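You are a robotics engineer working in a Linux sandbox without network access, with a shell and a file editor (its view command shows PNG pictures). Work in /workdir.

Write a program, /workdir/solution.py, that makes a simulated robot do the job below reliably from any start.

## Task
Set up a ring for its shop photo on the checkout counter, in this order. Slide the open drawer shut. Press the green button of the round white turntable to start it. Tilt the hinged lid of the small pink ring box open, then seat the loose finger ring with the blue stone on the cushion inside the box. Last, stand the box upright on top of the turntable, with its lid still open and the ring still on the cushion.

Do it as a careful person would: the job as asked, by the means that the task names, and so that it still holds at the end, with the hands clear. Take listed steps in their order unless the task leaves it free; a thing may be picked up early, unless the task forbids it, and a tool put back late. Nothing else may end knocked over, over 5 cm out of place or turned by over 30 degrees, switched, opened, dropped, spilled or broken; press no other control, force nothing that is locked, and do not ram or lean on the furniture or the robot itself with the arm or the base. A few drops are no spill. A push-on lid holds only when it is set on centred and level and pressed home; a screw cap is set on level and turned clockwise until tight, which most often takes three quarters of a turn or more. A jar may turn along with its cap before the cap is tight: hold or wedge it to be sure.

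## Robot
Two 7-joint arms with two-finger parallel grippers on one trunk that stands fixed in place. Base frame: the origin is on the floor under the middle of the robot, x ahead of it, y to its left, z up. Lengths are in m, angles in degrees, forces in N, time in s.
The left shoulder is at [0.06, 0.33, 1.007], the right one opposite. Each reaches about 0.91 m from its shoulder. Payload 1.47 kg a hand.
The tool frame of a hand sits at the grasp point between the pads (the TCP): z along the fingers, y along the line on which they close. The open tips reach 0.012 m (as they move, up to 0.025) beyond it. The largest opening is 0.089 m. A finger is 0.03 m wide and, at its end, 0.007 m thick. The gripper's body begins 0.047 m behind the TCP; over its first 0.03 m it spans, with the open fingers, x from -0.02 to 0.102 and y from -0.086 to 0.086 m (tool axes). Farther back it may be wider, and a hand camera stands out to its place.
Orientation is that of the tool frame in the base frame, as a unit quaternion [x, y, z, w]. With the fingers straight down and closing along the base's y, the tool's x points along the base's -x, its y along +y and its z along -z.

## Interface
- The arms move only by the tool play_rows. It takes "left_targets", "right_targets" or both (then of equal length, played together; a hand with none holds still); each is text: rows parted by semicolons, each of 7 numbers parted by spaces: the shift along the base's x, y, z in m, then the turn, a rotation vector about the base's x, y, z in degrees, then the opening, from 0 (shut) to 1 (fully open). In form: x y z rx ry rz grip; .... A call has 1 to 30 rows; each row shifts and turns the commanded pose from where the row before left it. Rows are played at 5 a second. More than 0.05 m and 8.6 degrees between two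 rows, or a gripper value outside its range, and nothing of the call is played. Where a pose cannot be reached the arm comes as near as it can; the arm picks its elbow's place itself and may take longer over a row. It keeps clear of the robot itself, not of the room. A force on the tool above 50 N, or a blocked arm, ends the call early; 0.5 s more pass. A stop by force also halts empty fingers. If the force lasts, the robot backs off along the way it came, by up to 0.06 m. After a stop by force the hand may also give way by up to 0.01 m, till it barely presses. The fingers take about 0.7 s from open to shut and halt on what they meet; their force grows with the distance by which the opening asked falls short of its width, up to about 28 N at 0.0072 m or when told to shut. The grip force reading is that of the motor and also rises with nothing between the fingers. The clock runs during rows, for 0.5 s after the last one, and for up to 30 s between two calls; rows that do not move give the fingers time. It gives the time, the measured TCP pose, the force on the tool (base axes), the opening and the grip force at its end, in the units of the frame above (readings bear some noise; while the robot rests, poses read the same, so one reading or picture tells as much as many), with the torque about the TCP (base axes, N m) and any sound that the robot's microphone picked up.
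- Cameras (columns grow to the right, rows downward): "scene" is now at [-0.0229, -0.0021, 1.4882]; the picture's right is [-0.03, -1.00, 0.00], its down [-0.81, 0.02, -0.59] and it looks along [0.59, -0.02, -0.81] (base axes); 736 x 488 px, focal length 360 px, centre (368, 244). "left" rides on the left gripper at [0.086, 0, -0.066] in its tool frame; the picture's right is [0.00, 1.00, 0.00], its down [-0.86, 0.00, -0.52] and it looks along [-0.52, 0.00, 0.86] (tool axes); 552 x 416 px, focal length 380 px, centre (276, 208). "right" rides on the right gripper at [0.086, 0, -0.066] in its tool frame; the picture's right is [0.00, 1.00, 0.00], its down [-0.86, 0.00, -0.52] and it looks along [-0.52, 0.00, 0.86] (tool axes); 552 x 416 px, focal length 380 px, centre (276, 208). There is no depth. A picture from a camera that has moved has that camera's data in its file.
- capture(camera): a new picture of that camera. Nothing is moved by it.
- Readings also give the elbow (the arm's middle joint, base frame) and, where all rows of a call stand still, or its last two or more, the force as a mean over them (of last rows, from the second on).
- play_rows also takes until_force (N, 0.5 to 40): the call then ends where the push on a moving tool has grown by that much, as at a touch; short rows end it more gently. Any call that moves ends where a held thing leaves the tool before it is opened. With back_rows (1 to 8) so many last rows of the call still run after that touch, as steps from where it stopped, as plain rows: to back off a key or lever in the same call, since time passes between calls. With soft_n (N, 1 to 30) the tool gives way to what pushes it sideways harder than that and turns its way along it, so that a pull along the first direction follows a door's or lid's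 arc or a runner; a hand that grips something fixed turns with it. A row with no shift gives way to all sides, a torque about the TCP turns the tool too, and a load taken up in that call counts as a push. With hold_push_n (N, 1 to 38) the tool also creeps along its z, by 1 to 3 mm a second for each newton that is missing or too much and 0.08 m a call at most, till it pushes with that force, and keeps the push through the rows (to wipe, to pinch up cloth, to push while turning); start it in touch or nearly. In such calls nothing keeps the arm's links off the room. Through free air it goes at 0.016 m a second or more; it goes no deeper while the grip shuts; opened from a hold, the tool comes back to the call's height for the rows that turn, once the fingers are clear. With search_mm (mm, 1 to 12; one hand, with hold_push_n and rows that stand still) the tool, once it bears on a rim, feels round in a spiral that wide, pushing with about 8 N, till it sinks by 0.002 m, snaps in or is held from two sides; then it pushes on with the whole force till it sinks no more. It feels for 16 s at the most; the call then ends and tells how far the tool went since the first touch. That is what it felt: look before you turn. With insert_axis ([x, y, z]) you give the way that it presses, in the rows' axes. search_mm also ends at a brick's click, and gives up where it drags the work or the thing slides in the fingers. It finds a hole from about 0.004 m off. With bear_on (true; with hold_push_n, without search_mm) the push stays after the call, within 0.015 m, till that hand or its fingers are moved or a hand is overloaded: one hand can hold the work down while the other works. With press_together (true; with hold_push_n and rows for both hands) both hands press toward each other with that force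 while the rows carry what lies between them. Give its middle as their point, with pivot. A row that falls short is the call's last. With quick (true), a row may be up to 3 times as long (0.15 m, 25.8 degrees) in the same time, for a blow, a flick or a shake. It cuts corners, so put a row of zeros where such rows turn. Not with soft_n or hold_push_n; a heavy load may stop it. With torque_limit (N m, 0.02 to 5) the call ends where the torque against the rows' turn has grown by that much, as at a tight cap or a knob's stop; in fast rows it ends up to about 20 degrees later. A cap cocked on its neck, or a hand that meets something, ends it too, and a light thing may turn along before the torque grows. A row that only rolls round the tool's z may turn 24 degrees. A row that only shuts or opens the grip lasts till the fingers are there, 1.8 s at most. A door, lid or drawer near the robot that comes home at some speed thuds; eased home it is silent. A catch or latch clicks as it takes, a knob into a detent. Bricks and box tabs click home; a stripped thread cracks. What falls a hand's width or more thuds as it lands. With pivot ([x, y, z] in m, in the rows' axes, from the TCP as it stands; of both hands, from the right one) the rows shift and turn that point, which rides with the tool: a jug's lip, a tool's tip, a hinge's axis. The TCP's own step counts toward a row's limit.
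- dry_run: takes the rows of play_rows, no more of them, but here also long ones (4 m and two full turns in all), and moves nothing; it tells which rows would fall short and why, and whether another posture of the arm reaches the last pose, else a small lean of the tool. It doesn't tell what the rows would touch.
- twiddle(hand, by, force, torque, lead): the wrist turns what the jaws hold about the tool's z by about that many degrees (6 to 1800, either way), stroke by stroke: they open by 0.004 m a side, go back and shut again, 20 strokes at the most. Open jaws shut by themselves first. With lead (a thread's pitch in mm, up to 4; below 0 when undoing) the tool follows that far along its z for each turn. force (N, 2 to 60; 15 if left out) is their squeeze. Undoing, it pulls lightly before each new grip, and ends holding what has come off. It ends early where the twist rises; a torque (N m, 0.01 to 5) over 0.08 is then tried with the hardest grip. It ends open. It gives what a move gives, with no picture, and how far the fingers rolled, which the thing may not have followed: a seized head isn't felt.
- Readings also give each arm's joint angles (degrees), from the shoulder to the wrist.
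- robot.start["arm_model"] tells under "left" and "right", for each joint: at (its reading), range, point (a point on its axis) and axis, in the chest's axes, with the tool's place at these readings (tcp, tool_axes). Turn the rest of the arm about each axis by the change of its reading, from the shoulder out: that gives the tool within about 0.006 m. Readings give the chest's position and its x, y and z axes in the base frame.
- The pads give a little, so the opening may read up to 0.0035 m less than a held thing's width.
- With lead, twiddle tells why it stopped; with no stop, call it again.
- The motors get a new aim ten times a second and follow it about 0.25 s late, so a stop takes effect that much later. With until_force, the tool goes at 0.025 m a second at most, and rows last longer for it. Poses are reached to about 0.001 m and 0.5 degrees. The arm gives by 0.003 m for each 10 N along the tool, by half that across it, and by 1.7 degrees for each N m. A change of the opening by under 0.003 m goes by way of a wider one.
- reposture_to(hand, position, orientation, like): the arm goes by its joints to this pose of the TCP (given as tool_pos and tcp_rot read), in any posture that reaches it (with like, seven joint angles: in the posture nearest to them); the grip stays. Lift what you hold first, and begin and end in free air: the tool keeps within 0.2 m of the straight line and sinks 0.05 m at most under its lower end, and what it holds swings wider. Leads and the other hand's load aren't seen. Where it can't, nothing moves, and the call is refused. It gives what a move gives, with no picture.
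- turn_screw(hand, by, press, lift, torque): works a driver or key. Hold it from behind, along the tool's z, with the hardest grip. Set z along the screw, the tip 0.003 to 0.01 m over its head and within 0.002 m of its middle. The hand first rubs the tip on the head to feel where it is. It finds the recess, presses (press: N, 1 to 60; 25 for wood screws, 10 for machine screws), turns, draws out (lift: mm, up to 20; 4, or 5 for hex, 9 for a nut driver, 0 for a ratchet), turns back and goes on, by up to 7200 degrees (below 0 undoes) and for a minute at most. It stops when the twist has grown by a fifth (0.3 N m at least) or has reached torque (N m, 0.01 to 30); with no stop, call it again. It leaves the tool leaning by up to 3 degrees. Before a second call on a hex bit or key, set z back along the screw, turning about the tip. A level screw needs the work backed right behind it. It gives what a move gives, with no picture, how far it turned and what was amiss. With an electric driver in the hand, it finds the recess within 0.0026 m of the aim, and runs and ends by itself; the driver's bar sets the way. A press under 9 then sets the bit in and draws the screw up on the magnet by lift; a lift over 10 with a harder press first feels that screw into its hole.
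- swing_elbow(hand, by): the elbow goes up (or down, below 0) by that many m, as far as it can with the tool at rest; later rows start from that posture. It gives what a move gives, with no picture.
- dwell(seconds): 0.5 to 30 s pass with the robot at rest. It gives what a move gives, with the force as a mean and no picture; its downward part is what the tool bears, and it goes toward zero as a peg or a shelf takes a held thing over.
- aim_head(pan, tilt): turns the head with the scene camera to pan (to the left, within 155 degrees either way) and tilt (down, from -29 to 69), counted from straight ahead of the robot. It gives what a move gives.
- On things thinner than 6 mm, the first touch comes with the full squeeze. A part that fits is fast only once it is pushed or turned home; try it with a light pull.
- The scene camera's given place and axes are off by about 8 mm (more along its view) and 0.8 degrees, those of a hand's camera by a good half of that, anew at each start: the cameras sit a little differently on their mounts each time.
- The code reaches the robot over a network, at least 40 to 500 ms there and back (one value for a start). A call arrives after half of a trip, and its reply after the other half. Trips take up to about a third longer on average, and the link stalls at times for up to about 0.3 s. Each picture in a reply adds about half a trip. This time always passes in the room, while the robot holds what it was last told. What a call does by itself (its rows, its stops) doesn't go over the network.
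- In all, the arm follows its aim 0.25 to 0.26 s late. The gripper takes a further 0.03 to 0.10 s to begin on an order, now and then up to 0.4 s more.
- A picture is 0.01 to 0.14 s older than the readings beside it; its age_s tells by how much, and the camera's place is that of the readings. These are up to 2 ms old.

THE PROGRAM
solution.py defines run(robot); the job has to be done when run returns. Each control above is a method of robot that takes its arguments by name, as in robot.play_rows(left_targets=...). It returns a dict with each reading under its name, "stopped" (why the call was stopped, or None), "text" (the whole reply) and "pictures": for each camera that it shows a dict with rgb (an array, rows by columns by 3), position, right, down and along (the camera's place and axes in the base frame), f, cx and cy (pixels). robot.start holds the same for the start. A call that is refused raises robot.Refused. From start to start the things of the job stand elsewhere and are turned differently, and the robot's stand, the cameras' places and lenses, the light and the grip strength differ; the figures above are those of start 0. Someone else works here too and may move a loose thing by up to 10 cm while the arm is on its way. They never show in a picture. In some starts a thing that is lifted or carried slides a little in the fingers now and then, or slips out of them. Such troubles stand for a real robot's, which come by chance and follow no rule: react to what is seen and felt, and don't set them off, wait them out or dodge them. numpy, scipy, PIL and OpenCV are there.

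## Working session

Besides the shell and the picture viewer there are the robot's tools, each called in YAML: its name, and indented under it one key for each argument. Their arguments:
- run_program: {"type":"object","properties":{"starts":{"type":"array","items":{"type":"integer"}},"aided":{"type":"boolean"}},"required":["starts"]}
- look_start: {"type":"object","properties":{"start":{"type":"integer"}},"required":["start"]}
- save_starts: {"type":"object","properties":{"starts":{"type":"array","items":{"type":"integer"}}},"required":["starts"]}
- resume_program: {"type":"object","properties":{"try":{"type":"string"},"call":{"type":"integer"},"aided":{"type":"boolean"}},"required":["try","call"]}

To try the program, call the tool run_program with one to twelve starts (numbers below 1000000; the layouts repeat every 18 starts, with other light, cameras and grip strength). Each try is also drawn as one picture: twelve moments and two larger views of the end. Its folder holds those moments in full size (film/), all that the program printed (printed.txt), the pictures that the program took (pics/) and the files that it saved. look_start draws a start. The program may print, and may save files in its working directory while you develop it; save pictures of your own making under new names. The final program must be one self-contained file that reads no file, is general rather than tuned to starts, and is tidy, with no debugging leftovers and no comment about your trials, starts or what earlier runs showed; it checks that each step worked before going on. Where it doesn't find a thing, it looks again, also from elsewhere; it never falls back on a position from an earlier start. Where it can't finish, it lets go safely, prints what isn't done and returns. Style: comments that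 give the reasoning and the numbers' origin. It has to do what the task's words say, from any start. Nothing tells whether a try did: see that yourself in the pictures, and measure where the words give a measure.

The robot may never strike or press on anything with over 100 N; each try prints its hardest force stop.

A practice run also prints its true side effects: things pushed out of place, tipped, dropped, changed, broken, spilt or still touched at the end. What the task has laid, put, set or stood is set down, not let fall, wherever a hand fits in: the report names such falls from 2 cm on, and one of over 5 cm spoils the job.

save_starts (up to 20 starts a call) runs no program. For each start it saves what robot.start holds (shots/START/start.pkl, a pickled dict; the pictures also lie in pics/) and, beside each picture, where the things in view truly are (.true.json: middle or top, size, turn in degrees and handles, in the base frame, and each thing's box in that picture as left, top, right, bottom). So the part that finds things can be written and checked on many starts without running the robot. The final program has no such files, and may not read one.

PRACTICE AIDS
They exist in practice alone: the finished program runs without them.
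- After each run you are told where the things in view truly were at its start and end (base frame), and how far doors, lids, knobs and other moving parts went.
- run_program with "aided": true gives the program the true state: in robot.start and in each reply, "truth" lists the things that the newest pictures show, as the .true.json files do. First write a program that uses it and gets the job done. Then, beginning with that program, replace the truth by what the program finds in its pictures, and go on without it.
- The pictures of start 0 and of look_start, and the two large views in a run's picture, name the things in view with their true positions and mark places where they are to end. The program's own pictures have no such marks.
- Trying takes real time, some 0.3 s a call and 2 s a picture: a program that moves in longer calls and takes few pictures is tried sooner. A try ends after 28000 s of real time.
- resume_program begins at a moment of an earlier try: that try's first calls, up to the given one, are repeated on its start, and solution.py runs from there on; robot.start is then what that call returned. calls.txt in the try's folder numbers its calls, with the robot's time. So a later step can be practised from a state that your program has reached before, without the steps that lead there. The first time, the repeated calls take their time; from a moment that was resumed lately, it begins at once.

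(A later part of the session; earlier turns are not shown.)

run_program:
  starts: [192,168,198,199,200,201,202,203,204,205,206,207]

```text
start 192: the program ran to its end; ended at 273 s after 135 calls; force stops 0; side effects: none; picture: runs/019_start192/film.png
truly, at the start (base frame, m): earring cards drawer middle [0.512, 0.097, 0.739], slid to 0.12 (shut 0.0, open 0.338); photo turntable button middle [0.667, 0.1, 0.88], slid to -0.0 (shut 0.0, open 0.002); pink ring box lid middle [0.534, -0.053, 0.895], turned to -0.0 degrees (shut 0.0, open 95.0); blue solitaire ring middle [0.531, 0.058, 0.863], turned 148.0 degrees; pink ring box cushion top [0.534, -0.053, 0.882], turned 146.0 degrees; ring box middle [0.534, -0.053, 0.871], turned 146.0 degrees; photo turntable top [0.77, 0.1, 0.91], turned -90.0 degrees; rubber stamp middle [0.54, 0.3, 0.899], turned -90.0 degrees; earring sleeve middle [0.51, -0.18, 0.862], turned -90.0 degrees; ink pad middle [0.67, 0.3, 0.868], turned -90.0 degrees; blank gift card middle [0.54, 0.44, 0.86], turned -90.0 degrees; flower earring card middle [0.4, 0.19, 0.742], turned -90.0 degrees; stud earring card middle [0.4, 0.252, 0.742], turned -90.0 degrees; star earring card middle [0.47, 0.19, 0.742], turned -90.0 degrees; kite earring card middle [0.47, 0.252, 0.742], turned -90.0 degrees; kite earring card middle [0.4, 0.128, 0.742], turned -90.0 degrees
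truly, at the end (base frame, m): earring cards drawer middle [0.632, 0.097, 0.739], slid to -0.0 (shut 0.0, open 0.338); photo turntable button middle [0.669, 0.101, 0.88], slid to -0.0 (shut 0.0, open 0.002); pink ring box lid middle [0.799, 0.071, 0.959], turned to 91.3 degrees (shut 0.0, open 95.0); blue solitaire ring middle [0.772, 0.102, 0.935], turned -104.0 degrees; pink ring box cushion top [0.774, 0.101, 0.932], turned -140.0 degrees; ring box middle [0.774, 0.101, 0.921], turned -140.0 degrees; photo turntable top [0.772, 0.1, 0.91], turned 81.0 degrees; earring sleeve middle [0.51, -0.28, 0.862], turned -90.0 degrees; blank gift card middle [0.54, 0.44, 0.86], turned -90.0 degrees; card reader cancel key middle [0.476, -0.654, 0.885], slid to -0.0 (shut 0.0, open 0.002); rubber stamp middle [0.54, 0.3, 0.899], turned -90.0 degrees; card reader enter key middle [0.476, -0.687, 0.885], slid to -0.0 (shut 0.0, open 0.002); kraft gift bag middle [0.61, 0.62, 0.924]; card reader five key middle [0.509, -0.67, 0.891], slid to -0.0 (shut 0.0, open 0.002)
truly, parts that move: earring cards drawer slides from 0 (shut) to 338 (open) mm: 120 at the start, -0 to 120 on the way, -0 at the end; photo turntable button slides from 0 (shut) to 2 (open) mm: -0 at the start, -0 to 1.2 on the way, -0 at the end; pink ring box lid turns from 0 (shut) to 95 (open) degrees: -0 at the start, -0 to 95 on the way, 91.3 at the end; card reader cancel key slides from 0 (shut) to 2 (open) mm: -0 at the start, -0 to -0 on the way, -0 at the end; card reader enter key slides from 0 (shut) to 2 (open) mm: -0 at the start, -0 to -0 on the way, -0 at the end; card reader five key slides from 0 (shut) to 2 (open) mm: -0 at the start, -0 to -0 on the way, -0 at the end; photo turntable plate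 turns from 0 (shut) to 360 (open) degrees: -0 at the start, -0 to 9302.9 on the way, 9302.9 at the end
Done: the open box stands on the turning turntable with the ring on its cushion.

start 168: the program ran to its end; ended at 335 s after 158 calls; force stops 0; side effects: none; picture: runs/019_start168/film.png
truly, at the start (base frame, m): earring cards drawer middle [0.412, 0.047, 0.739], slid to 0.12 (shut 0.0, open 0.338); photo turntable button middle [0.567, 0.05, 0.88], slid to -0.0 (shut 0.0, open 0.002); pink ring box lid middle [0.465, 0.009, 0.895], turned to -0.0 degrees (shut 0.0, open 95.0); blue solitaire ring middle [0.74, -0.099, 0.863], turned -120.0 degrees; pink ring box cushion top [0.465, 0.009, 0.882], turned -130.0 degrees; ring box middle [0.465, 0.009, 0.871], turned -130.0 degrees; photo turntable top [0.67, 0.05, 0.91], turned -90.0 degrees; earring sleeve middle [0.41, -0.23, 0.862], turned -90.0 degrees; bag sealer arm middle [0.625, -0.23, 0.996], turned to 24.0 degrees (shut 24.0, open -1.0); earring sleeve middle [0.41, -0.33, 0.862], turned -90.0 degrees; rubber stamp middle [0.44, 0.25, 0.899], turned -90.0 degrees; bag sealer middle [0.65, -0.214, 0.907], turned -90.0 degrees; ink pad middle [0.57, 0.25, 0.868], turned -90.0 degrees; oval drop earring card middle [0.37, -0.17, 0.742], turned -90.0 degrees; three-bead earring card middle [0.37, -0.108, 0.742], turned -90.0 degrees; stud earring card middle [0.3, -0.17, 0.742], turned -90.0 degrees
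truly, at the end (base frame, m): earring cards drawer middle [0.532, 0.047, 0.739], slid to -0.0 (shut 0.0, open 0.338); photo turntable button middle [0.567, 0.05, 0.88], slid to -0.0 (shut 0.0, open 0.002); pink ring box lid middle [0.664, 0.011, 0.959], turned to 90.6 degrees (shut 0.0, open 95.0); blue solitaire ring middle [0.67, 0.048, 0.935], turned -79.0 degrees; pink ring box cushion top [0.669, 0.049, 0.932], turned 172.0 degrees; ring box middle [0.669, 0.049, 0.921], turned 172.0 degrees; photo turntable top [0.67, 0.05, 0.91], turned 28.0 degrees; earring sleeve middle [0.41, -0.33, 0.862], turned -90.0 degrees; kraft gift bag middle [0.51, 0.57, 0.924]; blank gift card middle [0.44, 0.39, 0.86], turned -90.0 degrees; earring sleeve middle [0.41, -0.23, 0.862], turned -90.0 degrees; rubber stamp middle [0.44, 0.25, 0.899], turned -90.0 degrees; card reader cancel key middle [0.376, -0.704, 0.885], slid to -0.0 (shut 0.0, open 0.002); card reader five key middle [0.409, -0.72, 0.891], slid to -0.0 (shut 0.0, open 0.002); card reader enter key middle [0.376, -0.737, 0.885], slid to -0.0 (shut 0.0, open 0.002); bag sealer arm middle [0.625, -0.23, 0.996], turned to 24.0 degrees (shut 24.0, open -1.0)
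truly, parts that move: earring cards drawer slides from 0 (shut) to 338 (open) mm: 120 at the start, -0 to 120 on the way, -0 at the end; photo turntable button slides from 0 (shut) to 2 (open) mm: -0 at the start, -0 to 1.6 on the way, -0 at the end; pink ring box lid turns from 0 (shut) to 95 (open) degrees: -0 at the start, -0 to 95 on the way, 90.6 at the end; bag sealer arm turns from 24 (shut) to -1 (open) degrees: 24 at the start, 24 to 24 on the way, 24 at the end; card reader cancel key slides from 0 (shut) to 2 (open) mm: -0 at the start, -0 to -0 on the way, -0 at the end; card reader five key slides from 0 (shut) to 2 (open) mm: -0 at the start, -0 to -0 on the way, -0 at the end; card reader enter key slides from 0 (shut) to 2 (open) mm: -0 at the start, -0 to -0 on the way, -0 at the end; photo turntable plate turns from 0 (shut) to 360 (open) degrees: -0 at the start, -0 to 11778.4 on the way, 11778.4 at the end
Done: the open box stands on the turning turntable with the ring on its cushion.

start 198: the program ran to its end; ended at 290 s after 141 calls; force stops 0; side effects: none; picture: runs/019_start198/film.png
truly, at the start (base frame, m): earring cards drawer middle [0.512, 0.047, 0.739], slid to 0.12 (shut 0.0, open 0.338); photo turntable button middle [0.667, 0.05, 0.88], slid to -0.0 (shut 0.0, open 0.002); pink ring box lid middle [0.483, 0.045, 0.895], turned to -0.0 degrees (shut 0.0, open 95.0); blue solitaire ring middle [0.67, -0.126, 0.863], turned -50.0 degrees; pink ring box cushion top [0.483, 0.045, 0.882], turned -147.0 degrees; ring box middle [0.483, 0.045, 0.871], turned -147.0 degrees; photo turntable top [0.77, 0.05, 0.91], turned -90.0 degrees; rubber stamp middle [0.54, 0.25, 0.899], turned -90.0 degrees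; earring sleeve middle [0.51, -0.23, 0.862], turned -90.0 degrees; blank gift card middle [0.54, 0.39, 0.86], turned -90.0 degrees; ink pad middle [0.67, 0.25, 0.868], turned -90.0 degrees; earring sleeve middle [0.51, -0.33, 0.862], turned -90.0 degrees; stud earring card middle [0.4, 0.202, 0.742], turned -90.0 degrees; two-bead earring card middle [0.4, 0.264, 0.742], turned -90.0 degrees; kite earring card middle [0.47, 0.202, 0.742], turned -90.0 degrees; flower earring card middle [0.4, 0.14, 0.742], turned -90.0 degrees
truly, at the end (base frame, m): earring cards drawer middle [0.632, 0.047, 0.739], slid to -0.0 (shut 0.0, open 0.338); pink ring box lid middle [0.802, 0.023, 0.958], turned to 92.7 degrees (shut 0.0, open 95.0); blue solitaire ring middle [0.773, 0.046, 0.935], turned 9.0 degrees; pink ring box cushion top [0.772, 0.048, 0.932], turned -131.0 degrees; ring box middle [0.772, 0.048, 0.921], turned -131.0 degrees; photo turntable top [0.771, 0.05, 0.91], turned 51.0 degrees; earring sleeve middle [0.51, -0.33, 0.862], turned -90.0 degrees; blank gift card middle [0.54, 0.39, 0.86], turned -90.0 degrees; earring sleeve middle [0.51, -0.23, 0.862], turned -90.0 degrees; kraft gift bag middle [0.61, 0.57, 0.924]; card reader cancel key middle [0.476, -0.704, 0.885], slid to -0.0 (shut 0.0, open 0.002)
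truly, parts that move: earring cards drawer slides from 0 (shut) to 338 (open) mm: 120 at the start, -0 to 120 on the way, -0 at the end; photo turntable button slides from 0 (shut) to 2 (open) mm: -0 at the start, -0 to 1.1 on the way, -0 at the end; pink ring box lid turns from 0 (shut) to 95 (open) degrees: -0 at the start, -0 to 95 on the way, 92.7 at the end; photo turntable plate turns from 0 (shut) to 360 (open) degrees: -0 at the start, -0 to 9990.2 on the way, 9990.2 at the end; bag sealer arm turns from 24 (shut) to -1 (open) degrees: 24 at the start, 24 to 24 on the way, 24 at the end; card reader cancel key slides from 0 (shut) to 2 (open) mm: -0 at the start, -0 to -0 on the way, -0 at the end
Done: the open box stands on the turning turntable with the ring on its cushion.

start 199: the program ran to its end; ended at 285 s after 125 calls; force stops 0; side effects: none; picture: runs/019_start199/film.png
truly, at the start (base frame, m): earring cards drawer middle [0.412, 0.097, 0.739], slid to 0.12 (shut 0.0, open 0.338); photo turntable button middle [0.567, 0.1, 0.88], slid to -0.0 (shut 0.0, open 0.002); pink ring box lid middle [0.357, 0.138, 0.895], turned to -0.0 degrees (shut 0.0, open 95.0); blue solitaire ring middle [0.607, -0.082, 0.863], turned 94.0 degrees; pink ring box cushion top [0.357, 0.138, 0.882], turned 103.0 degrees; ring box middle [0.357, 0.138, 0.871], turned 103.0 degrees; photo turntable top [0.67, 0.1, 0.91], turned -90.0 degrees; bag sealer arm middle [0.625, -0.18, 0.996], turned to 24.0 degrees (shut 24.0, open -1.0); earring sleeve middle [0.41, -0.18, 0.862], turned -90.0 degrees; rubber stamp middle [0.44, 0.3, 0.899], turned -90.0 degrees; earring sleeve middle [0.41, -0.28, 0.862], turned -90.0 degrees; ink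 pad middle [0.57, 0.3, 0.868], turned -90.0 degrees; bag sealer middle [0.65, -0.164, 0.907], turned -90.0 degrees; blank gift card middle [0.44, 0.44, 0.86], turned -90.0 degrees; photo turntable plate middle [0.67, 0.1, 0.906], turned to -0.0 degrees (shut 0.0, open 360.0); three-bead earring card middle [0.37, -0.058, 0.742], turned -90.0 degrees
truly, at the end (base frame, m): earring cards drawer middle [0.532, 0.097, 0.739], slid to -0.0 (shut 0.0, open 0.338); photo turntable button middle [0.569, 0.1, 0.88], slid to -0.0 (shut 0.0, open 0.002); pink ring box lid middle [0.691, 0.131, 0.959], turned to 90.9 degrees (shut 0.0, open 95.0); blue solitaire ring middle [0.672, 0.095, 0.935], turned -112.0 degrees; pink ring box cushion top [0.673, 0.097, 0.932], turned -28.0 degrees; ring box middle [0.673, 0.097, 0.921], turned -28.0 degrees; photo turntable top [0.671, 0.1, 0.91], turned -14.0 degrees; blank gift card middle [0.44, 0.44, 0.86], turned -90.0 degrees; earring sleeve middle [0.41, -0.28, 0.862], turned -90.0 degrees; kraft gift bag middle [0.51, 0.62, 0.924]; card reader cancel key middle [0.376, -0.654, 0.885], slid to -0.0 (shut 0.0, open 0.002); rubber stamp middle [0.44, 0.3, 0.899], turned -90.0 degrees; card reader five key middle [0.409, -0.67, 0.891], slid to -0.0 (shut 0.0, open 0.002); card reader enter key middle [0.376, -0.687, 0.885], slid to -0.0 (shut 0.0, open 0.002); earring sleeve middle [0.41, -0.18, 0.862], turned -90.0 degrees; card reader middle [0.45, -0.67, 0.886], turned -90.0 degrees
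truly, parts that move: earring cards drawer slides from 0 (shut) to 338 (open) mm: 120 at the start, -0 to 120 on the way, -0 at the end; photo turntable button slides from 0 (shut) to 2 (open) mm: -0 at the start, -0 to 0.3 on the way, -0 at the end; pink ring box lid turns from 0 (shut) to 95 (open) degrees: -0 at the start, -0 to 95 on the way, 90.9 at the end; bag sealer arm turns from 24 (shut) to -1 (open) degrees: 24 at the start, 24 to 24 on the way, 24 at the end; photo turntable plate turns from 0 (shut) to 360 (open) degrees: -0 at the start, -0 to 9553.4 on the way, 9553.4 at the end; card reader cancel key slides from 0 (shut) to 2 (open) mm: -0 at the start, -0 to -0 on the way, -0 at the end; card reader five key slides from 0 (shut) to 2 (open) mm: -0 at the start, -0 to -0 on the way, -0 at the end; card reader enter key slides from 0 (shut) to 2 (open) mm: -0 at the start, -0 to -0 on the way, -0 at the end
Done: the open box stands on the turning turntable with the ring on its cushion.

start 200: the program ran to its end; ended at 223 s after 113 calls; force stops 0; side effects: none; picture: runs/019_start200/film.png
truly, at the start (base frame, m): earring cards drawer middle [0.412, 0.047, 0.739], slid to 0.12 (shut 0.0, open 0.338); photo turntable button middle [0.567, 0.05, 0.88], slid to -0.0 (shut 0.0, open 0.002); pink ring box lid middle [0.432, -0.016, 0.895], turned to -0.0 degrees (shut 0.0, open 95.0); blue solitaire ring middle [0.728, -0.097, 0.863], turned -29.0 degrees; pink ring box cushion top [0.432, -0.016, 0.882], turned 91.0 degrees; ring box middle [0.432, -0.016, 0.871], turned 91.0 degrees; photo turntable top [0.67, 0.05, 0.91], turned -90.0 degrees; earring sleeve middle [0.41, -0.23, 0.862], turned -90.0 degrees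; bag sealer arm middle [0.625, -0.23, 0.996], turned to 24.0 degrees (shut 24.0, open -1.0); rubber stamp middle [0.44, 0.25, 0.899], turned -90.0 degrees; earring sleeve middle [0.41, -0.33, 0.862], turned -90.0 degrees; three-bead earring card middle [0.37, -0.108, 0.742], turned -90.0 degrees; oval drop earring card middle [0.37, -0.17, 0.742], turned -90.0 degrees; oval drop earring card middle [0.3, -0.108, 0.742], turned -90.0 degrees; four-bead earring card middle [0.37, -0.046, 0.742], turned -90.0 degrees; bag sealer middle [0.65, -0.214, 0.907], turned -90.0 degrees
truly, at the end (base frame, m): earring cards drawer middle [0.532, 0.047, 0.739], slid to -0.0 (shut 0.0, open 0.338); photo turntable button middle [0.569, 0.05, 0.88], slid to -0.0 (shut 0.0, open 0.002); pink ring box lid middle [0.68, 0.014, 0.959], turned to 91.5 degrees (shut 0.0, open 95.0); blue solitaire ring middle [0.674, 0.053, 0.935], turned 27.0 degrees; pink ring box cushion top [0.672, 0.051, 0.932], turned -168.0 degrees; ring box middle [0.672, 0.051, 0.921], turned -168.0 degrees; photo turntable top [0.672, 0.05, 0.91], turned 38.0 degrees; earring sleeve middle [0.41, -0.33, 0.862], turned -90.0 degrees; kraft gift bag middle [0.51, 0.57, 0.924]; blank gift card middle [0.44, 0.39, 0.86], turned -90.0 degrees; earring sleeve middle [0.41, -0.23, 0.862], turned -90.0 degrees; card reader cancel key middle [0.376, -0.704, 0.885], slid to -0.0 (shut 0.0, open 0.002); rubber stamp middle [0.44, 0.25, 0.899], turned -90.0 degrees; card reader five key middle [0.409, -0.72, 0.891], slid to -0.0 (shut 0.0, open 0.002); card reader enter key middle [0.376, -0.737, 0.885], slid to -0.0 (shut 0.0, open 0.002); bag sealer arm middle [0.625, -0.23, 0.996], turned to 24.0 degrees (shut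 24.0, open -1.0)
truly, parts that move: earring cards drawer slides from 0 (shut) to 338 (open) mm: 120 at the start, -0 to 120 on the way, -0 at the end; photo turntable button slides from 0 (shut) to 2 (open) mm: -0 at the start, -0 to 0.3 on the way, -0 at the end; pink ring box lid turns from 0 (shut) to 95 (open) degrees: -0 at the start, -0 to 95 on the way, 91.5 at the end; bag sealer arm turns from 24 (shut) to -1 (open) degrees: 24 at the start, 24 to 24 on the way, 24 at the end; card reader cancel key slides from 0 (shut) to 2 (open) mm: -0 at the start, -0 to -0 on the way, -0 at the end; card reader five key slides from 0 (shut) to 2 (open) mm: -0 at the start, -0 to -0 on the way, -0 at the end; card reader enter key slides from 0 (shut) to 2 (open) mm: -0 at the start, -0 to -0 on the way, -0 at the end; photo turntable plate turns from 0 (shut) to 360 (open) degrees: -0 at the start, -0 to 7117.1 on the way, 7117.1 at the end
Done: the open box stands on the turning turntable with the ring on its cushion.

start 201: the program ran to its end; ended at 252 s after 111 calls; force stops 0; side effects: none; picture: runs/019_start201/film.png
truly, at the start (base frame, m): earring cards drawer middle [0.462, 0.047, 0.739], slid to 0.12 (shut 0.0, open 0.338); photo turntable button middle [0.617, 0.05, 0.88], slid to -0.0 (shut 0.0, open 0.002); pink ring box lid middle [0.493, -0.121, 0.895], turned to -0.0 degrees (shut 0.0, open 95.0); blue solitaire ring middle [0.526, 0.152, 0.863], turned -51.0 degrees; pink ring box cushion top [0.493, -0.121, 0.882], turned 119.0 degrees; ring box middle [0.493, -0.121, 0.871], turned 119.0 degrees; photo turntable top [0.72, 0.05, 0.91], turned -90.0 degrees; rubber stamp middle [0.49, 0.25, 0.899], turned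 -90.0 degrees; earring sleeve middle [0.46, -0.23, 0.862], turned -90.0 degrees; earring sleeve middle [0.46, -0.33, 0.862], turned -90.0 degrees; ink pad middle [0.62, 0.25, 0.868], turned -90.0 degrees; bag sealer arm middle [0.675, -0.23, 0.996], turned to 24.0 degrees (shut 24.0, open -1.0); blank gift card middle [0.49, 0.39, 0.86], turned -90.0 degrees; flower earring card middle [0.35, 0.14, 0.742], turned -90.0 degrees; stud earring card middle [0.35, 0.202, 0.742], turned -90.0 degrees; star earring card middle [0.42, 0.14, 0.742], turned -90.0 degrees
truly, at the end (base frame, m): earring cards drawer middle [0.582, 0.047, 0.739], slid to -0.0 (shut 0.0, open 0.338); photo turntable button middle [0.618, 0.05, 0.88], slid to -0.0 (shut 0.0, open 0.002); pink ring box lid middle [0.758, 0.067, 0.959], turned to 91.2 degrees (shut 0.0, open 95.0); blue solitaire ring middle [0.727, 0.053, 0.935], turned 159.0 degrees; pink ring box cushion top [0.724, 0.05, 0.932], turned -63.0 degrees; ring box middle [0.724, 0.05, 0.921], turned -63.0 degrees; photo turntable top [0.721, 0.05, 0.91], turned -102.0 degrees; earring sleeve middle [0.46, -0.33, 0.862], turned -90.0 degrees; blank gift card middle [0.49, 0.39, 0.86], turned -90.0 degrees; kraft gift bag middle [0.56, 0.57, 0.924]; earring sleeve middle [0.46, -0.23, 0.862], turned -90.0 degrees; card reader cancel key middle [0.426, -0.704, 0.885], slid to -0.0 (shut 0.0, open 0.002); rubber stamp middle [0.49, 0.25, 0.899], turned -90.0 degrees; card reader five key middle [0.459, -0.72, 0.891], slid to -0.0 (shut 0.0, open 0.002); card reader enter key middle [0.426, -0.737, 0.885], slid to -0.0 (shut 0.0, open 0.002)
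truly, parts that move: earring cards drawer slides from 0 (shut) to 338 (open) mm: 120 at the start, -0 to 120 on the way, -0 at the end; photo turntable button slides from 0 (shut) to 2 (open) mm: -0 at the start, -0 to 1.2 on the way, -0 at the end; pink ring box lid turns from 0 (shut) to 95 (open) degrees: -0 at the start, -0 to 95 on the way, 91.2 at the end; bag sealer arm turns from 24 (shut) to -1 (open) degrees: 24 at the start, 24 to 24 on the way, 24 at the end; card reader cancel key slides from 0 (shut) to 2 (open) mm: -0 at the start, -0 to -0 on the way, -0 at the end; card reader five key slides from 0 (shut) to 2 (open) mm: -0 at the start, -0 to -0 on the way, -0 at the end; card reader enter key slides from 0 (shut) to 2 (open) mm: -0 at the start, -0 to -0 on the way, -0 at the end; photo turntable plate turns from 0 (shut) to 360 (open) degrees: -0 at the start, -0 to 8024.1 on the way, 8024.1 at the end
Done: the open box stands on the turning turntable with the ring on its cushion.

start 202: the program ran to its end; ended at 270 s after 121 calls; force stops 0; side effects: none; picture: runs/019_start202/film.png
truly, at the start (base frame, m): earring cards drawer middle [0.412, 0.047, 0.739], slid to 0.12 (shut 0.0, open 0.338); photo turntable button middle [0.567, 0.05, 0.88], slid to -0.0 (shut 0.0, open 0.002); pink ring box lid middle [0.377, 0.045, 0.895], turned to -0.0 degrees (shut 0.0, open 95.0); blue solitaire ring middle [0.413, -0.057, 0.863], turned -139.0 degrees; pink ring box cushion top [0.377, 0.045, 0.882], turned 114.0 degrees; ring box middle [0.377, 0.045, 0.871], turned 114.0 degrees; photo turntable top [0.67, 0.05, 0.91], turned -90.0 degrees; rubber stamp middle [0.44, 0.25, 0.899], turned -90.0 degrees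; ink pad middle [0.57, 0.25, 0.868], turned -90.0 degrees; blank gift card middle [0.44, 0.39, 0.86], turned -90.0 degrees; bag sealer arm middle [0.625, -0.23, 0.996], turned to 24.0 degrees (shut 24.0, open -1.0); earring sleeve middle [0.41, -0.23, 0.862], turned -90.0 degrees; kite earring card middle [0.37, 0.202, 0.742], turned -90.0 degrees; three-bead earring card middle [0.37, 0.264, 0.742], turned -90.0 degrees; star earring card middle [0.37, 0.14, 0.742], turned -90.0 degrees; stud earring card middle [0.3, 0.202, 0.742], turned -90.0 degrees
truly, at the end (base frame, m): earring cards drawer middle [0.532, 0.047, 0.739], slid to -0.0 (shut 0.0, open 0.338); photo turntable button middle [0.568, 0.05, 0.88], slid to -0.0 (shut 0.0, open 0.002); pink ring box lid middle [0.713, 0.05, 0.959], turned to 90.9 degrees (shut 0.0, open 95.0); blue solitaire ring middle [0.676, 0.048, 0.935], turned 54.0 degrees; pink ring box cushion top [0.675, 0.05, 0.932], turned -91.0 degrees; ring box middle [0.675, 0.05, 0.921], turned -91.0 degrees; photo turntable top [0.671, 0.05, 0.91], turned -127.0 degrees; earring sleeve middle [0.41, -0.33, 0.862], turned -90.0 degrees; kraft gift bag middle [0.51, 0.57, 0.924]; blank gift card middle [0.44, 0.39, 0.86], turned -90.0 degrees; earring sleeve middle [0.41, -0.23, 0.862], turned -90.0 degrees; card reader cancel key middle [0.376, -0.704, 0.885], slid to -0.0 (shut 0.0, open 0.002); rubber stamp middle [0.44, 0.25, 0.899], turned -90.0 degrees; card reader five key middle [0.409, -0.72, 0.891], slid to -0.0 (shut 0.0, open 0.002); card reader enter key middle [0.376, -0.737, 0.885], slid to -0.0 (shut 0.0, open 0.002); bag sealer arm middle [0.625, -0.23, 0.996], turned to 24.0 degrees (shut 24.0, open -1.0)
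truly, parts that move: earring cards drawer slides from 0 (shut) to 338 (open) mm: 120 at the start, -0 to 120 on the way, -0 at the end; photo turntable button slides from 0 (shut) to 2 (open) mm: -0 at the start, -0 to 1 on the way, -0 at the end; pink ring box lid turns from 0 (shut) to 95 (open) degrees: -0 at the start, -0 to 95 on the way, 90.9 at the end; bag sealer arm turns from 24 (shut) to -1 (open) degrees: 24 at the start, 24 to 24 on the way, 24 at the end; photo turntable plate turns from 0 (shut) to 360 (open) degrees: -0 at the start, -0 to 8728.2 on the way, 8728.2 at the end; card reader cancel key slides from 0 (shut) to 2 (open) mm: -0 at the start, -0 to -0 on the way, -0 at the end; card reader five key slides from 0 (shut) to 2 (open) mm: -0 at the start, -0 to -0 on the way, -0 at the end; card reader enter key slides from 0 (shut) to 2 (open) mm: -0 at the start, -0 to -0 on the way, -0 at the end
Done: the open box stands on the turning turntable with the ring on its cushion.

start 203: the program ran to its end; ended at 304 s after 150 calls; force stops 0; side effects: none; picture: runs/019_start203/film.png
truly, at the start (base frame, m): earring cards drawer middle [0.462, 0.047, 0.739], slid to 0.12 (shut 0.0, open 0.338); photo turntable button middle [0.617, 0.05, 0.88], slid to -0.0 (shut 0.0, open 0.002); pink ring box lid middle [0.475, 0.1, 0.895], turned to -0.0 degrees (shut 0.0, open 95.0); blue solitaire ring middle [0.466, -0.044, 0.863], turned -64.0 degrees; pink ring box cushion top [0.475, 0.1, 0.882], turned -23.0 degrees; ring box middle [0.475, 0.1, 0.871], turned -23.0 degrees; photo turntable top [0.72, 0.05, 0.91], turned -90.0 degrees; rubber stamp middle [0.49, 0.25, 0.899], turned -90.0 degrees; earring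 sleeve middle [0.46, -0.23, 0.862], turned -90.0 degrees; bag sealer arm middle [0.675, -0.23, 0.996], turned to 24.0 degrees (shut 24.0, open -1.0); blank gift card middle [0.49, 0.39, 0.86], turned -90.0 degrees; earring sleeve middle [0.46, -0.33, 0.862], turned -90.0 degrees; four-bead earring card middle [0.42, -0.046, 0.742], turned -90.0 degrees; triangle earring card middle [0.35, -0.046, 0.742], turned -90.0 degrees; three-bead earring card middle [0.42, -0.108, 0.742], turned -90.0 degrees; oval drop earring card middle [0.35, -0.108, 0.742], turned -90.0 degrees
truly, at the end (base frame, m): earring cards drawer middle [0.582, 0.047, 0.739], slid to -0.0 (shut 0.0, open 0.338); photo turntable button middle [0.618, 0.05, 0.88], slid to -0.0 (shut 0.0, open 0.002); pink ring box lid middle [0.742, 0.017, 0.959], turned to 91.5 degrees (shut 0.0, open 95.0); blue solitaire ring middle [0.722, 0.048, 0.935], turned 28.0 degrees; pink ring box cushion top [0.721, 0.05, 0.932], turned -148.0 degrees; ring box middle [0.721, 0.05, 0.921], turned -148.0 degrees; photo turntable top [0.721, 0.05, 0.91], turned -122.0 degrees; earring sleeve middle [0.46, -0.33, 0.862], turned -90.0 degrees; blank gift card middle [0.49, 0.39, 0.86], turned -90.0 degrees; kraft gift bag middle [0.56, 0.57, 0.924]; earring sleeve middle [0.46, -0.23, 0.862], turned -90.0 degrees; card reader cancel key middle [0.426, -0.704, 0.885], slid to -0.0 (shut 0.0, open 0.002); rubber stamp middle [0.49, 0.25, 0.899], turned -90.0 degrees; card reader five key middle [0.459, -0.72, 0.891], slid to -0.0 (shut 0.0, open 0.002); card reader enter key middle [0.426, -0.737, 0.885], slid to -0.0 (shut 0.0, open 0.002)
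truly, parts that move: earring cards drawer slides from 0 (shut) to 338 (open) mm: 120 at the start, -0 to 120 on the way, -0 at the end; photo turntable button slides from 0 (shut) to 2 (open) mm: -0 at the start, -0 to 1 on the way, -0 at the end; pink ring box lid turns from 0 (shut) to 95 (open) degrees: -0 at the start, -0 to 95 on the way, 91.5 at the end; bag sealer arm turns from 24 (shut) to -1 (open) degrees: 24 at the start, 24 to 24 on the way, 24 at the end; card reader cancel key slides from 0 (shut) to 2 (open) mm: -0 at the start, -0 to -0 on the way, -0 at the end; card reader five key slides from 0 (shut) to 2 (open) mm: -0 at the start, -0 to -0 on the way, -0 at the end; card reader enter key slides from 0 (shut) to 2 (open) mm: -0 at the start, -0 to -0 on the way, -0 at the end; photo turntable plate turns from 0 (shut) to 360 (open) degrees: -0 at the start, -0 to 10544.8 on the way, 10544.8 at the end
Done: the open box stands on the turning turntable with the ring on its cushion.

start 204: the program ran to its end; ended at 288 s after 145 calls; force stops 0; side effects: none; picture: runs/019_start204/film.png
truly, at the start (base frame, m): earring cards drawer middle [0.412, 0.047, 0.739], slid to 0.12 (shut 0.0, open 0.338); photo turntable button middle [0.567, 0.05, 0.88], slid to -0.0 (shut 0.0, open 0.002); pink ring box lid middle [0.465, 0.009, 0.895], turned to -0.0 degrees (shut 0.0, open 95.0); blue solitaire ring middle [0.74, -0.099, 0.863], turned -120.0 degrees; pink ring box cushion top [0.465, 0.009, 0.882], turned -130.0 degrees; ring box middle [0.465, 0.009, 0.871], turned -130.0 degrees; photo turntable top [0.67, 0.05, 0.91], turned -90.0 degrees; earring sleeve middle [0.41, -0.23, 0.862], turned -90.0 degrees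; earring sleeve middle [0.41, -0.33, 0.862], turned -90.0 degrees; rubber stamp middle [0.44, 0.25, 0.899], turned -90.0 degrees; three-bead earring card middle [0.37, -0.108, 0.742], turned -90.0 degrees; oval drop earring card middle [0.37, -0.17, 0.742], turned -90.0 degrees; bag sealer middle [0.65, -0.214, 0.907], turned -90.0 degrees; oval drop earring card middle [0.3, -0.108, 0.742], turned -90.0 degrees; stud earring card middle [0.3, -0.17, 0.742], turned -90.0 degrees; four-bead earring card middle [0.37, -0.046, 0.742], turned -90.0 degrees
truly, at the end (base frame, m): earring cards drawer middle [0.532, 0.047, 0.739], slid to -0.0 (shut 0.0, open 0.338); photo turntable button middle [0.57, 0.051, 0.88], slid to -0.0 (shut 0.0, open 0.002); pink ring box lid middle [0.702, 0.021, 0.959], turned to 90.8 degrees (shut 0.0, open 95.0); blue solitaire ring middle [0.671, 0.042, 0.935], turned 13.0 degrees; pink ring box cushion top [0.671, 0.043, 0.932], turned -126.0 degrees; ring box middle [0.671, 0.043, 0.921], turned -126.0 degrees; photo turntable top [0.673, 0.05, 0.91], turned -21.0 degrees; earring sleeve middle [0.41, -0.33, 0.862], turned -90.0 degrees; kraft gift bag middle [0.51, 0.57, 0.924]; blank gift card middle [0.44, 0.39, 0.86], turned -90.0 degrees; earring sleeve middle [0.41, -0.23, 0.862], turned -90.0 degrees; rubber stamp middle [0.44, 0.25, 0.899], turned -90.0 degrees; card reader cancel key middle [0.376, -0.704, 0.885], slid to -0.0 (shut 0.0, open 0.002); card reader five key middle [0.409, -0.72, 0.891], slid to -0.0 (shut 0.0, open 0.002); card reader enter key middle [0.376, -0.737, 0.885], slid to -0.0 (shut 0.0, open 0.002); bag sealer arm middle [0.625, -0.23, 0.996], turned to 24.0 degrees (shut 24.0, open -1.0)
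truly, parts that move: earring cards drawer slides from 0 (shut) to 338 (open) mm: 120 at the start, -0 to 120 on the way, -0 at the end; photo turntable button slides from 0 (shut) to 2 (open) mm: -0 at the start, -0 to 1.5 on the way, -0 at the end; pink ring box lid turns from 0 (shut) to 95 (open) degrees: -0 at the start, -0 to 95 on the way, 90.8 at the end; card reader cancel key slides from 0 (shut) to 2 (open) mm: -0 at the start, -0 to -0 on the way, -0 at the end; card reader five key slides from 0 (shut) to 2 (open) mm: -0 at the start, -0 to -0 on the way, -0 at the end; card reader enter key slides from 0 (shut) to 2 (open) mm: -0 at the start, -0 to -0 on the way, -0 at the end; bag sealer arm turns from 24 (shut) to -1 (open) degrees: 24 at the start, 24 to 24 on the way, 24 at the end; photo turntable plate turns from 0 (shut) to 360 (open) degrees: -0 at the start, -0 to 9938.2 on the way, 9938.2 at the end
Done: the open box stands on the turning turntable with the ring on its cushion.

start 205: the program ran to its end; ended at 254 s after 120 calls; force stops 0; side effects: none; picture: runs/019_start205/film.png
truly, at the start (base frame, m): earring cards drawer middle [0.412, 0.047, 0.739], slid to 0.12 (shut 0.0, open 0.338); photo turntable button middle [0.567, 0.05, 0.88], slid to -0.0 (shut 0.0, open 0.002); pink ring box lid middle [0.452, -0.086, 0.895], turned to -0.0 degrees (shut 0.0, open 95.0); blue solitaire ring middle [0.373, -0.069, 0.863], turned 81.0 degrees; pink ring box cushion top [0.452, -0.086, 0.882], turned 169.0 degrees; ring box middle [0.452, -0.086, 0.871], turned 169.0 degrees; photo turntable top [0.67, 0.05, 0.91], turned -90.0 degrees; earring sleeve middle [0.41, -0.23, 0.862], turned -90.0 degrees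; rubber stamp middle [0.44, 0.25, 0.899], turned -90.0 degrees; earring sleeve middle [0.41, -0.33, 0.862], turned -90.0 degrees; ink pad middle [0.57, 0.25, 0.868], turned -90.0 degrees; blank gift card middle [0.44, 0.39, 0.86], turned -90.0 degrees; oval drop earring card middle [0.37, -0.17, 0.742], turned -90.0 degrees; three-bead earring card middle [0.37, -0.108, 0.742], turned -90.0 degrees; stud earring card middle [0.3, -0.17, 0.742], turned -90.0 degrees; oval drop earring card middle [0.3, -0.108, 0.742], turned -90.0 degrees
truly, at the end (base frame, m): earring cards drawer middle [0.532, 0.047, 0.739], slid to -0.0 (shut 0.0, open 0.338); photo turntable button middle [0.567, 0.05, 0.88], slid to -0.0 (shut 0.0, open 0.002); pink ring box lid middle [0.701, 0.026, 0.959], turned to 90.9 degrees (shut 0.0, open 95.0); blue solitaire ring middle [0.67, 0.048, 0.935], turned -108.0 degrees; pink ring box cushion top [0.67, 0.048, 0.932], turned -126.0 degrees; ring box middle [0.67, 0.048, 0.921], turned -126.0 degrees; photo turntable top [0.67, 0.05, 0.91], turned 169.0 degrees; earring sleeve middle [0.41, -0.33, 0.862], turned -90.0 degrees; kraft gift bag middle [0.51, 0.57, 0.924]; blank gift card middle [0.44, 0.39, 0.86], turned -90.0 degrees; earring sleeve middle [0.41, -0.23, 0.862], turned -90.0 degrees; card reader cancel key middle [0.376, -0.704, 0.885], slid to -0.0 (shut 0.0, open 0.002); rubber stamp middle [0.44, 0.25, 0.899], turned -90.0 degrees; card reader five key middle [0.409, -0.72, 0.891], slid to -0.0 (shut 0.0, open 0.002); card reader enter key middle [0.376, -0.737, 0.885], slid to -0.0 (shut 0.0, open 0.002); bag sealer arm middle [0.625, -0.23, 0.996], turned to 24.0 degrees (shut 24.0, open -1.0)
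truly, parts that move: earring cards drawer slides from 0 (shut) to 338 (open) mm: 120 at the start, -0 to 120 on the way, -0 at the end; photo turntable button slides from 0 (shut) to 2 (open) mm: -0 at the start, -0 to 1.5 on the way, -0 at the end; pink ring box lid turns from 0 (shut) to 95 (open) degrees: -0 at the start, -0 to 95 on the way, 90.9 at the end; card reader cancel key slides from 0 (shut) to 2 (open) mm: -0 at the start, -0 to -0 on the way, -0 at the end; card reader five key slides from 0 (shut) to 2 (open) mm: -0 at the start, -0 to -0 on the way, -0 at the end; bag sealer arm turns from 24 (shut) to -1 (open) degrees: 24 at the start, 24 to 24 on the way, 24 at the end; photo turntable plate turns from 0 (shut) to 360 (open) degrees: -0 at the start, -0 to 8318.4 on the way, 8318.4 at the end; card reader enter key slides from 0 (shut) to 2 (open) mm: -0 at the start, -0 to -0 on the way, -0 at the end
Done: the open box stands on the turning turntable with the ring on its cushion.

start 206: the program ran to its end; ended at 307 s after 143 calls; force stops 0; side effects: none; picture: runs/019_start206/film.png
truly, at the start (base frame, m): earring cards drawer middle [0.412, 0.047, 0.739], slid to 0.12 (shut 0.0, open 0.338); photo turntable button middle [0.567, 0.05, 0.88], slid to -0.0 (shut 0.0, open 0.002); pink ring box lid middle [0.356, 0.191, 0.895], turned to -0.0 degrees (shut 0.0, open 95.0); blue solitaire ring middle [0.381, -0.161, 0.863], turned 154.0 degrees; pink ring box cushion top [0.356, 0.191, 0.882], turned -117.0 degrees; ring box middle [0.356, 0.191, 0.871], turned -117.0 degrees; photo turntable top [0.67, 0.05, 0.91], turned -90.0 degrees; rubber stamp middle [0.44, 0.25, 0.899], turned -90.0 degrees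; blank gift card middle [0.44, 0.39, 0.86], turned -90.0 degrees; ink pad middle [0.57, 0.25, 0.868], turned -90.0 degrees; three-bead earring card middle [0.37, 0.264, 0.742], turned -90.0 degrees; two-bead earring card middle [0.3, 0.264, 0.742], turned -90.0 degrees; kite earring card middle [0.37, 0.202, 0.742], turned -90.0 degrees; kraft gift bag middle [0.51, 0.57, 0.924]; stud earring card middle [0.3, 0.202, 0.742], turned -90.0 degrees; earring sleeve middle [0.41, -0.23, 0.862], turned -90.0 degrees
truly, at the end (base frame, m): earring cards drawer middle [0.532, 0.047, 0.739], slid to -0.0 (shut 0.0, open 0.338); photo turntable button middle [0.568, 0.05, 0.88], slid to -0.0 (shut 0.0, open 0.002); pink ring box lid middle [0.7, 0.027, 0.959], turned to 91.0 degrees (shut 0.0, open 95.0); blue solitaire ring middle [0.669, 0.051, 0.935], turned -152.0 degrees; pink ring box cushion top [0.669, 0.049, 0.932], turned -126.0 degrees; ring box middle [0.669, 0.049, 0.921], turned -126.0 degrees; photo turntable top [0.671, 0.05, 0.91], turned 57.0 degrees; earring sleeve middle [0.41, -0.33, 0.862], turned -90.0 degrees; kraft gift bag middle [0.51, 0.57, 0.924]; blank gift card middle [0.44, 0.39, 0.86], turned -90.0 degrees; earring sleeve middle [0.41, -0.23, 0.862], turned -90.0 degrees; card reader cancel key middle [0.376, -0.704, 0.885], slid to -0.0 (shut 0.0, open 0.002); rubber stamp middle [0.44, 0.25, 0.899], turned -90.0 degrees; card reader five key middle [0.409, -0.72, 0.891], slid to -0.0 (shut 0.0, open 0.002); card reader enter key middle [0.376, -0.737, 0.885], slid to -0.0 (shut 0.0, open 0.002); bag sealer arm middle [0.625, -0.23, 0.996], turned to 24.0 degrees (shut 24.0, open -1.0)
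truly, parts that move: earring cards drawer slides from 0 (shut) to 338 (open) mm: 120 at the start, -0 to 120 on the way, -0 at the end; photo turntable button slides from 0 (shut) to 2 (open) mm: -0 at the start, -0 to 1 on the way, -0 at the end; pink ring box lid turns from 0 (shut) to 95 (open) degrees: -0 at the start, -0 to 95 on the way, 91 at the end; bag sealer arm turns from 24 (shut) to -1 (open) degrees: 24 at the start, 24 to 24 on the way, 24 at the end; card reader cancel key slides from 0 (shut) to 2 (open) mm: -0 at the start, -0 to -0 on the way, -0 at the end; card reader five key slides from 0 (shut) to 2 (open) mm: -0 at the start, -0 to -0 on the way, -0 at the end; card reader enter key slides from 0 (shut) to 2 (open) mm: -0 at the start, -0 to -0 on the way, -0 at the end; photo turntable plate turns from 0 (shut) to 360 (open) degrees: -0 at the start, -0 to 10721.8 on the way, 10721.8 at the end
Done: the open box stands on the turning turntable with the ring on its cushion.

start 207: the program ran to its end; ended at 314 s after 144 calls; force stops 0; side effects: none; picture: runs/019_start207/film.png
truly, at the start (base frame, m): earring cards drawer middle [0.412, -0.003, 0.739], slid to 0.12 (shut 0.0, open 0.338); photo turntable button middle [0.567, 0.0, 0.88], slid to -0.0 (shut 0.0, open 0.002); pink ring box lid middle [0.377, 0.152, 0.895], turned to -0.0 degrees (shut 0.0, open 95.0); blue solitaire ring middle [0.406, 0.04, 0.863], turned 174.0 degrees; pink ring box cushion top [0.377, 0.152, 0.882], turned 22.0 degrees; ring box middle [0.377, 0.152, 0.871], turned 22.0 degrees; photo turntable top [0.67, 0.0, 0.91], turned -90.0 degrees; rubber stamp middle [0.44, 0.2, 0.899], turned -90.0 degrees; earring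 sleeve middle [0.41, -0.28, 0.862], turned -90.0 degrees; bag sealer arm middle [0.625, -0.28, 0.996], turned to 24.0 degrees (shut 24.0, open -1.0); photo turntable plate middle [0.67, 0.0, 0.906], turned to -0.0 degrees (shut 0.0, open 360.0); four-bead earring card middle [0.37, -0.096, 0.742], turned -90.0 degrees; blank gift card middle [0.44, 0.34, 0.86], turned -90.0 degrees; flower earring card middle [0.37, -0.034, 0.742], turned -90.0 degrees; three-bead earring card middle [0.37, -0.158, 0.742], turned -90.0 degrees; triangle earring card middle [0.3, -0.096, 0.742], turned -90.0 degrees
truly, at the end (base frame, m): earring cards drawer middle [0.532, -0.003, 0.739], slid to -0.0 (shut 0.0, open 0.338); photo turntable button middle [0.568, 0.0, 0.88], slid to -0.0 (shut 0.0, open 0.002); pink ring box lid middle [0.702, -0.025, 0.959], turned to 91.3 degrees (shut 0.0, open 95.0); blue solitaire ring middle [0.669, -0.001, 0.935], turned -102.0 degrees; pink ring box cushion top [0.67, -0.002, 0.932], turned -125.0 degrees; ring box middle [0.67, -0.002, 0.921], turned -125.0 degrees; photo turntable top [0.671, 0.0, 0.91], turned 99.0 degrees; earring sleeve middle [0.41, -0.38, 0.862], turned -90.0 degrees; kraft gift bag middle [0.51, 0.52, 0.924]; earring sleeve middle [0.41, -0.28, 0.862], turned -90.0 degrees; blank gift card middle [0.44, 0.34, 0.86], turned -90.0 degrees; bag sealer arm middle [0.625, -0.28, 0.996], turned to 24.0 degrees (shut 24.0, open -1.0); wrapping tissue middle [0.47, 0.75, 0.86]; rubber stamp middle [0.44, 0.2, 0.899], turned -90.0 degrees; card reader cancel key middle [0.376, -0.754, 0.885], slid to -0.0 (shut 0.0, open 0.002)
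truly, parts that move: earring cards drawer slides from 0 (shut) to 338 (open) mm: 120 at the start, -0 to 120 on the way, -0 at the end; photo turntable button slides from 0 (shut) to 2 (open) mm: -0 at the start, -0 to 1.1 on the way, -0 at the end; pink ring box lid turns from 0 (shut) to 95 (open) degrees: -0 at the start, -0 to 95 on the way, 91.3 at the end; bag sealer arm turns from 24 (shut) to -1 (open) degrees: 24 at the start, 24 to 24 on the way, 24 at the end; photo turntable plate turns from 0 (shut) to 360 (open) degrees: -0 at the start, -0 to 10776.7 on the way, 10776.7 at the end; card reader cancel key slides from 0 (shut) to 2 (open) mm: -0 at the start, -0 to -0 on the way, -0 at the end
Done: the open box stands on the turning turntable with the ring on its cushion.
```

```bash
cd /workdir; python3 dev/brief.py runs/019_*; ls runs/019_start204 runs/019_start204/film
```

```text
## runs/019_start168
| 8s shut_drawer | 53s look_at_button B(0.466,0.009,f-39,l0) | 81s move_box w0.0001 B(0.507,0.094,f139,l0) | 101s move_box w0.05 touch-1 B(0.428,0.088,f32,l0) | 129s swing_lid w0.0501 5 5 3 cushion-False 6 0 B(0.428,0.091,f32,l0) | 159s move_box w0.052 touch+0 B(0.428,0.091,f32,l0) | 191s swing_lid w0.0501 6 6 4 cushion-True 5 5 7 3 B(0.433,0.096,f32,l59) | 225s swing_lid w0.0499 5 6 5 5 6 3 B(0.438,0.100,f32,l95) | 268s R(0.745,-0.101) g45,20 touch+0 w0.0252 touch+2 B(0.439,0.099,f32,l95+R) | 300s stand_box w0.0181 touch-0
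## runs/019_start192
| 8s shut_drawer | 48s look_at_button B(0.534,-0.054,f56,l0) | 74s move_box w0.0 B(0.485,-0.102,f52,l0) | 96s move_box w0.0522 touch-0 B(0.514,0.169,f31,l0) | 125s swing_lid w0.05 5 5 4 4 6 6 0 B(0.522,0.171,f30,l57) | 156s swing_lid w0.0505 6 5 7 7 9 1 B(0.528,0.175,f30,l94) | 188s R(0.531,0.056) g45,0 touch+0 w0.0213 !!202:stopped in row 8 (right hand): the held thing left the tool; the commanded pose is now the B(0.528,0.175,f30,l94) | 210s R(0.548,0.051) g90,0 touch+0 w0.0218 touch+1 B(0.528,0.175,f30,l94+R) | 239s stand_box w0.0177 touch+1
## runs/019_start198
| 8s shut_drawer | 48s look_at_button B(0.483,0.045,f123,l0) | 75s move_box w0.0519 touch+0 B(0.514,0.020,f28,l0) | 101s swing_lid w0.05 5 6 3 cushion-False 6 0 B(0.516,0.021,f28,l0) | 129s move_box w0.0522 touch+0 B(0.513,0.018,f28,l0) | 160s swing_lid w0.0502 5 6 4 cushion-True 6 6 5 0 B(0.520,0.022,f28,l58) | 190s swing_lid w0.0501 4 4 5 5 5 2 B(0.526,0.026,f29,l94) | 223s R(0.671,-0.125) g90,0 touch+0 w0.0216 touch+0 B(0.526,0.026,f29,l94+R) | 254s stand_box w0.0183 touch+0
## runs/019_start199
| 9s shut_drawer | 51s look_at_button B(0.358,0.137,f12,l0) | 81s move_box w0.0501 touch-0 B(0.413,0.117,f34,l0) | 108s swing_lid w0.0501 4 4 6 cushion-True 4 5 3 1 B(0.420,0.120,f33,l57) | 144s swing_lid w0.0501 6 3 5 4 4 2 B(0.424,0.122,f32,l93) | 210s R(0.607,-0.084) g90,0 touch+0 w0.0262 touch-1 B(0.424,0.122,f32,l93+R) | 246s stand_box w0.0183 touch+1
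## runs/019_start200
| 8s shut_drawer | 46s look_at_button B(0.432,-0.018,f1,l0) | 72s move_box w0.0499 touch+0 B(0.428,-0.024,f31,l0) | 95s swing_lid w0.0501 7 4 4 cushion-True 4 5 4 2 B(0.434,-0.022,f31,l55) | 125s swing_lid w0.0502 5 5 4 5 5 0 B(0.440,-0.018,f30,l92) | 160s R(0.730,-0.098) g45,15 touch+0 w0.0215 touch+0 B(0.440,-0.018,f30,l92+R) | 189s stand_box w0.018 touch-0
## runs/019_start201
| 9s shut_drawer | 53s look_at_button B(0.494,-0.121,f29,l0) | 82s move_box w0.0519 touch+0 B(0.479,-0.078,f30,l0) | 111s swing_lid w0.0504 6 7 6 cushion-True 3 4 6 0 B(0.486,-0.077,f29,l59) | 145s swing_lid w0.0499 5 6 4 6 6 1 B(0.492,-0.073,f29,l95) | 181s R(0.530,0.154) g0,10 touch+0 w0.0216 touch+1 B(0.492,-0.073,f29,l95+R) | 213s stand_box w0.018 touch+0
## runs/019_start202
| 9s shut_drawer | 54s look_at_button B(0.377,0.045,f24,l0) | 84s move_box B(0.385,-0.010,f27,l0) | 103s move_box w0.0502 touch+0 B(0.413,0.061,f32,l0) | 129s swing_lid w0.05 6 6 4 cushion-True 4 5 5 0 B(0.419,0.066,f32,l58) | 163s swing_lid w0.0502 5 6 6 5 5 1 B(0.424,0.070,f31,l95) | 199s R(0.415,-0.057) g345,0 touch+0 w0.0217 touch-0 B(0.423,0.070,f31,l95+R) | 232s stand_box w0.018 touch+1
## runs/019_start203
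| 8s shut_drawer | 50s look_at_button B(0.475,0.100,f66,l0) | 77s move_box B(0.440,0.039,f66,l0) | 96s move_box w0.05 touch+0 B(0.463,0.071,f30,l0) | 119s swing_lid w0.05 7 6 3 cushion-False 7 4 B(0.464,0.072,f29,l0) | 147s move_box w0.0521 touch-0 B(0.462,0.071,f31,l0) | 178s swing_lid w0.0499 7 5 4 cushion-True 4 4 5 1 B(0.470,0.075,f30,l58) | 208s swing_lid w0.0499 5 6 4 5 4 3 B(0.476,0.079,f30,l94) | 242s R(0.467,-0.043) g30,0 touch+0 w0.0222 touch-1 B(0.476,0.079,f30,l94+R) | 270s stand_box w0.0179 touch+1
## runs/019_start204
| 8s shut_drawer | 49s look_at_button B(0.466,0.009,f-40,l0) | 75s move_box w0.052 touch-0 B(0.430,0.010,f32,l0) | 100s swing_lid w0.0502 6 5 2 cushion-False 8 -0 B(0.430,0.011,f32,l0) | 128s move_box w0.052 touch-0 B(0.428,0.009,f32,l0) | 159s swing_lid w0.0501 6 6 6 cushion-True 5 6 5 3 B(0.435,0.015,f31,l59) | 190s swing_lid w0.0498 6 4 5 4 6 0 B(0.440,0.018,f31,l95) | 225s R(0.745,-0.099) g0,20 touch+0 w0.0222 touch+2 B(0.440,0.019,f31,l95+R) | 255s stand_box w0.018 touch+9
## runs/019_start205
| 8s shut_drawer | 49s look_at_button B(0.452,-0.087,f80,l0) | 77s move_box w0.0001 B(0.534,-0.064,f73,l0) | 98s move_box w0.0501 touch+15 B(0.429,0.029,f32,l0) | 123s swing_lid w0.0499 5 5 4 cushion-True 6 4 6 3 B(0.434,0.032,f32,l56) | 155s swing_lid w0.0501 6 4 5 5 5 3 B(0.441,0.035,f32,l94) | 188s R(0.372,-0.070) g330,0 touch+0 w0.0211 touch-0 B(0.441,0.035,f32,l94+R) | 219s stand_box w0.0182 touch+4
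## runs/019_start206
| 9s shut_drawer | 50s look_at_button B(0.357,0.191,f153,l0) | 77s move_box w0.0519 touch+1 B(0.414,0.128,f32,l0) | 106s swing_lid w0.0501 5 5 3 cushion-False 4 3 B(0.415,0.128,f32,l0) | 137s move_box w0.0518 touch+5 B(0.414,0.127,f32,l0) | 168s swing_lid w0.0499 5 5 5 cushion-True 6 5 5 3 B(0.421,0.132,f32,l58) | 202s swing_lid w0.0501 5 6 5 5 6 3 B(0.427,0.135,f31,l95) | 239s R(0.380,-0.165) g90,0 touch+0 w0.0222 touch+0 B(0.427,0.135,f31,l94+R) | 271s stand_box w0.0181 touch+4
## runs/019_start207
| 9s shut_drawer | 54s look_at_button B(0.379,0.152,f113,l0) | 83s move_box w0.0519 touch+0 B(0.413,-0.080,f28,l0) | 117s swing_lid w0.0498 8 6 3 cushion-False 8 1 B(0.415,-0.079,f29,l0) | 147s move_box w0.052 touch-0 B(0.415,-0.082,f29,l0) | 180s swing_lid w0.0502 7 6 5 cushion-True 5 4 6 2 B(0.421,-0.079,f29,l58) | 214s swing_lid w0.05 6 5 6 3 4 1 B(0.427,-0.076,f28,l95) | 248s R(0.409,0.037) g60,0 touch+0 w0.022 touch-0 B(0.427,-0.076,f28,l95+R) | 277s stand_box w0.0182 touch+1
runs/019_start204:
calls.txt
film
film.png
log.txt
pics
printed.txt
solution.py
v01.pkl
v01.png
v02.pkl
v02.png
v03.pkl
v03.png
v04.pkl
v04.png
v05.pkl
v05.png
v06.pkl
v06.png
v07.pkl
v07.png
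v08.pkl
v08.png
v09.pkl
v09.png
v10.pkl
v10.png
v11.pkl
v11.png
v12.pkl
v12.png
v13.pkl
v13.png
v14.pkl
v14.png
v15.pkl
v15.png
v16.pkl
v16.png
v17.pkl
v17.png
v18.pkl
v18.png
v19.pkl
v19.png
v20.pkl
v20.png
v21.pkl
v21.png
v22.pkl
v22.png
v23.pkl
v23.png
v24.pkl
v24.png
v25.pkl
v25.png

runs/019_start204/film:
00_0s.png
01_16s.png
02_38s.png
03_58s.png
04_78s.png
05_96s.png
06_121s.png
07_143s.png
08_169s.png
09_198s.png
10_247s.png
11_288s.png
```

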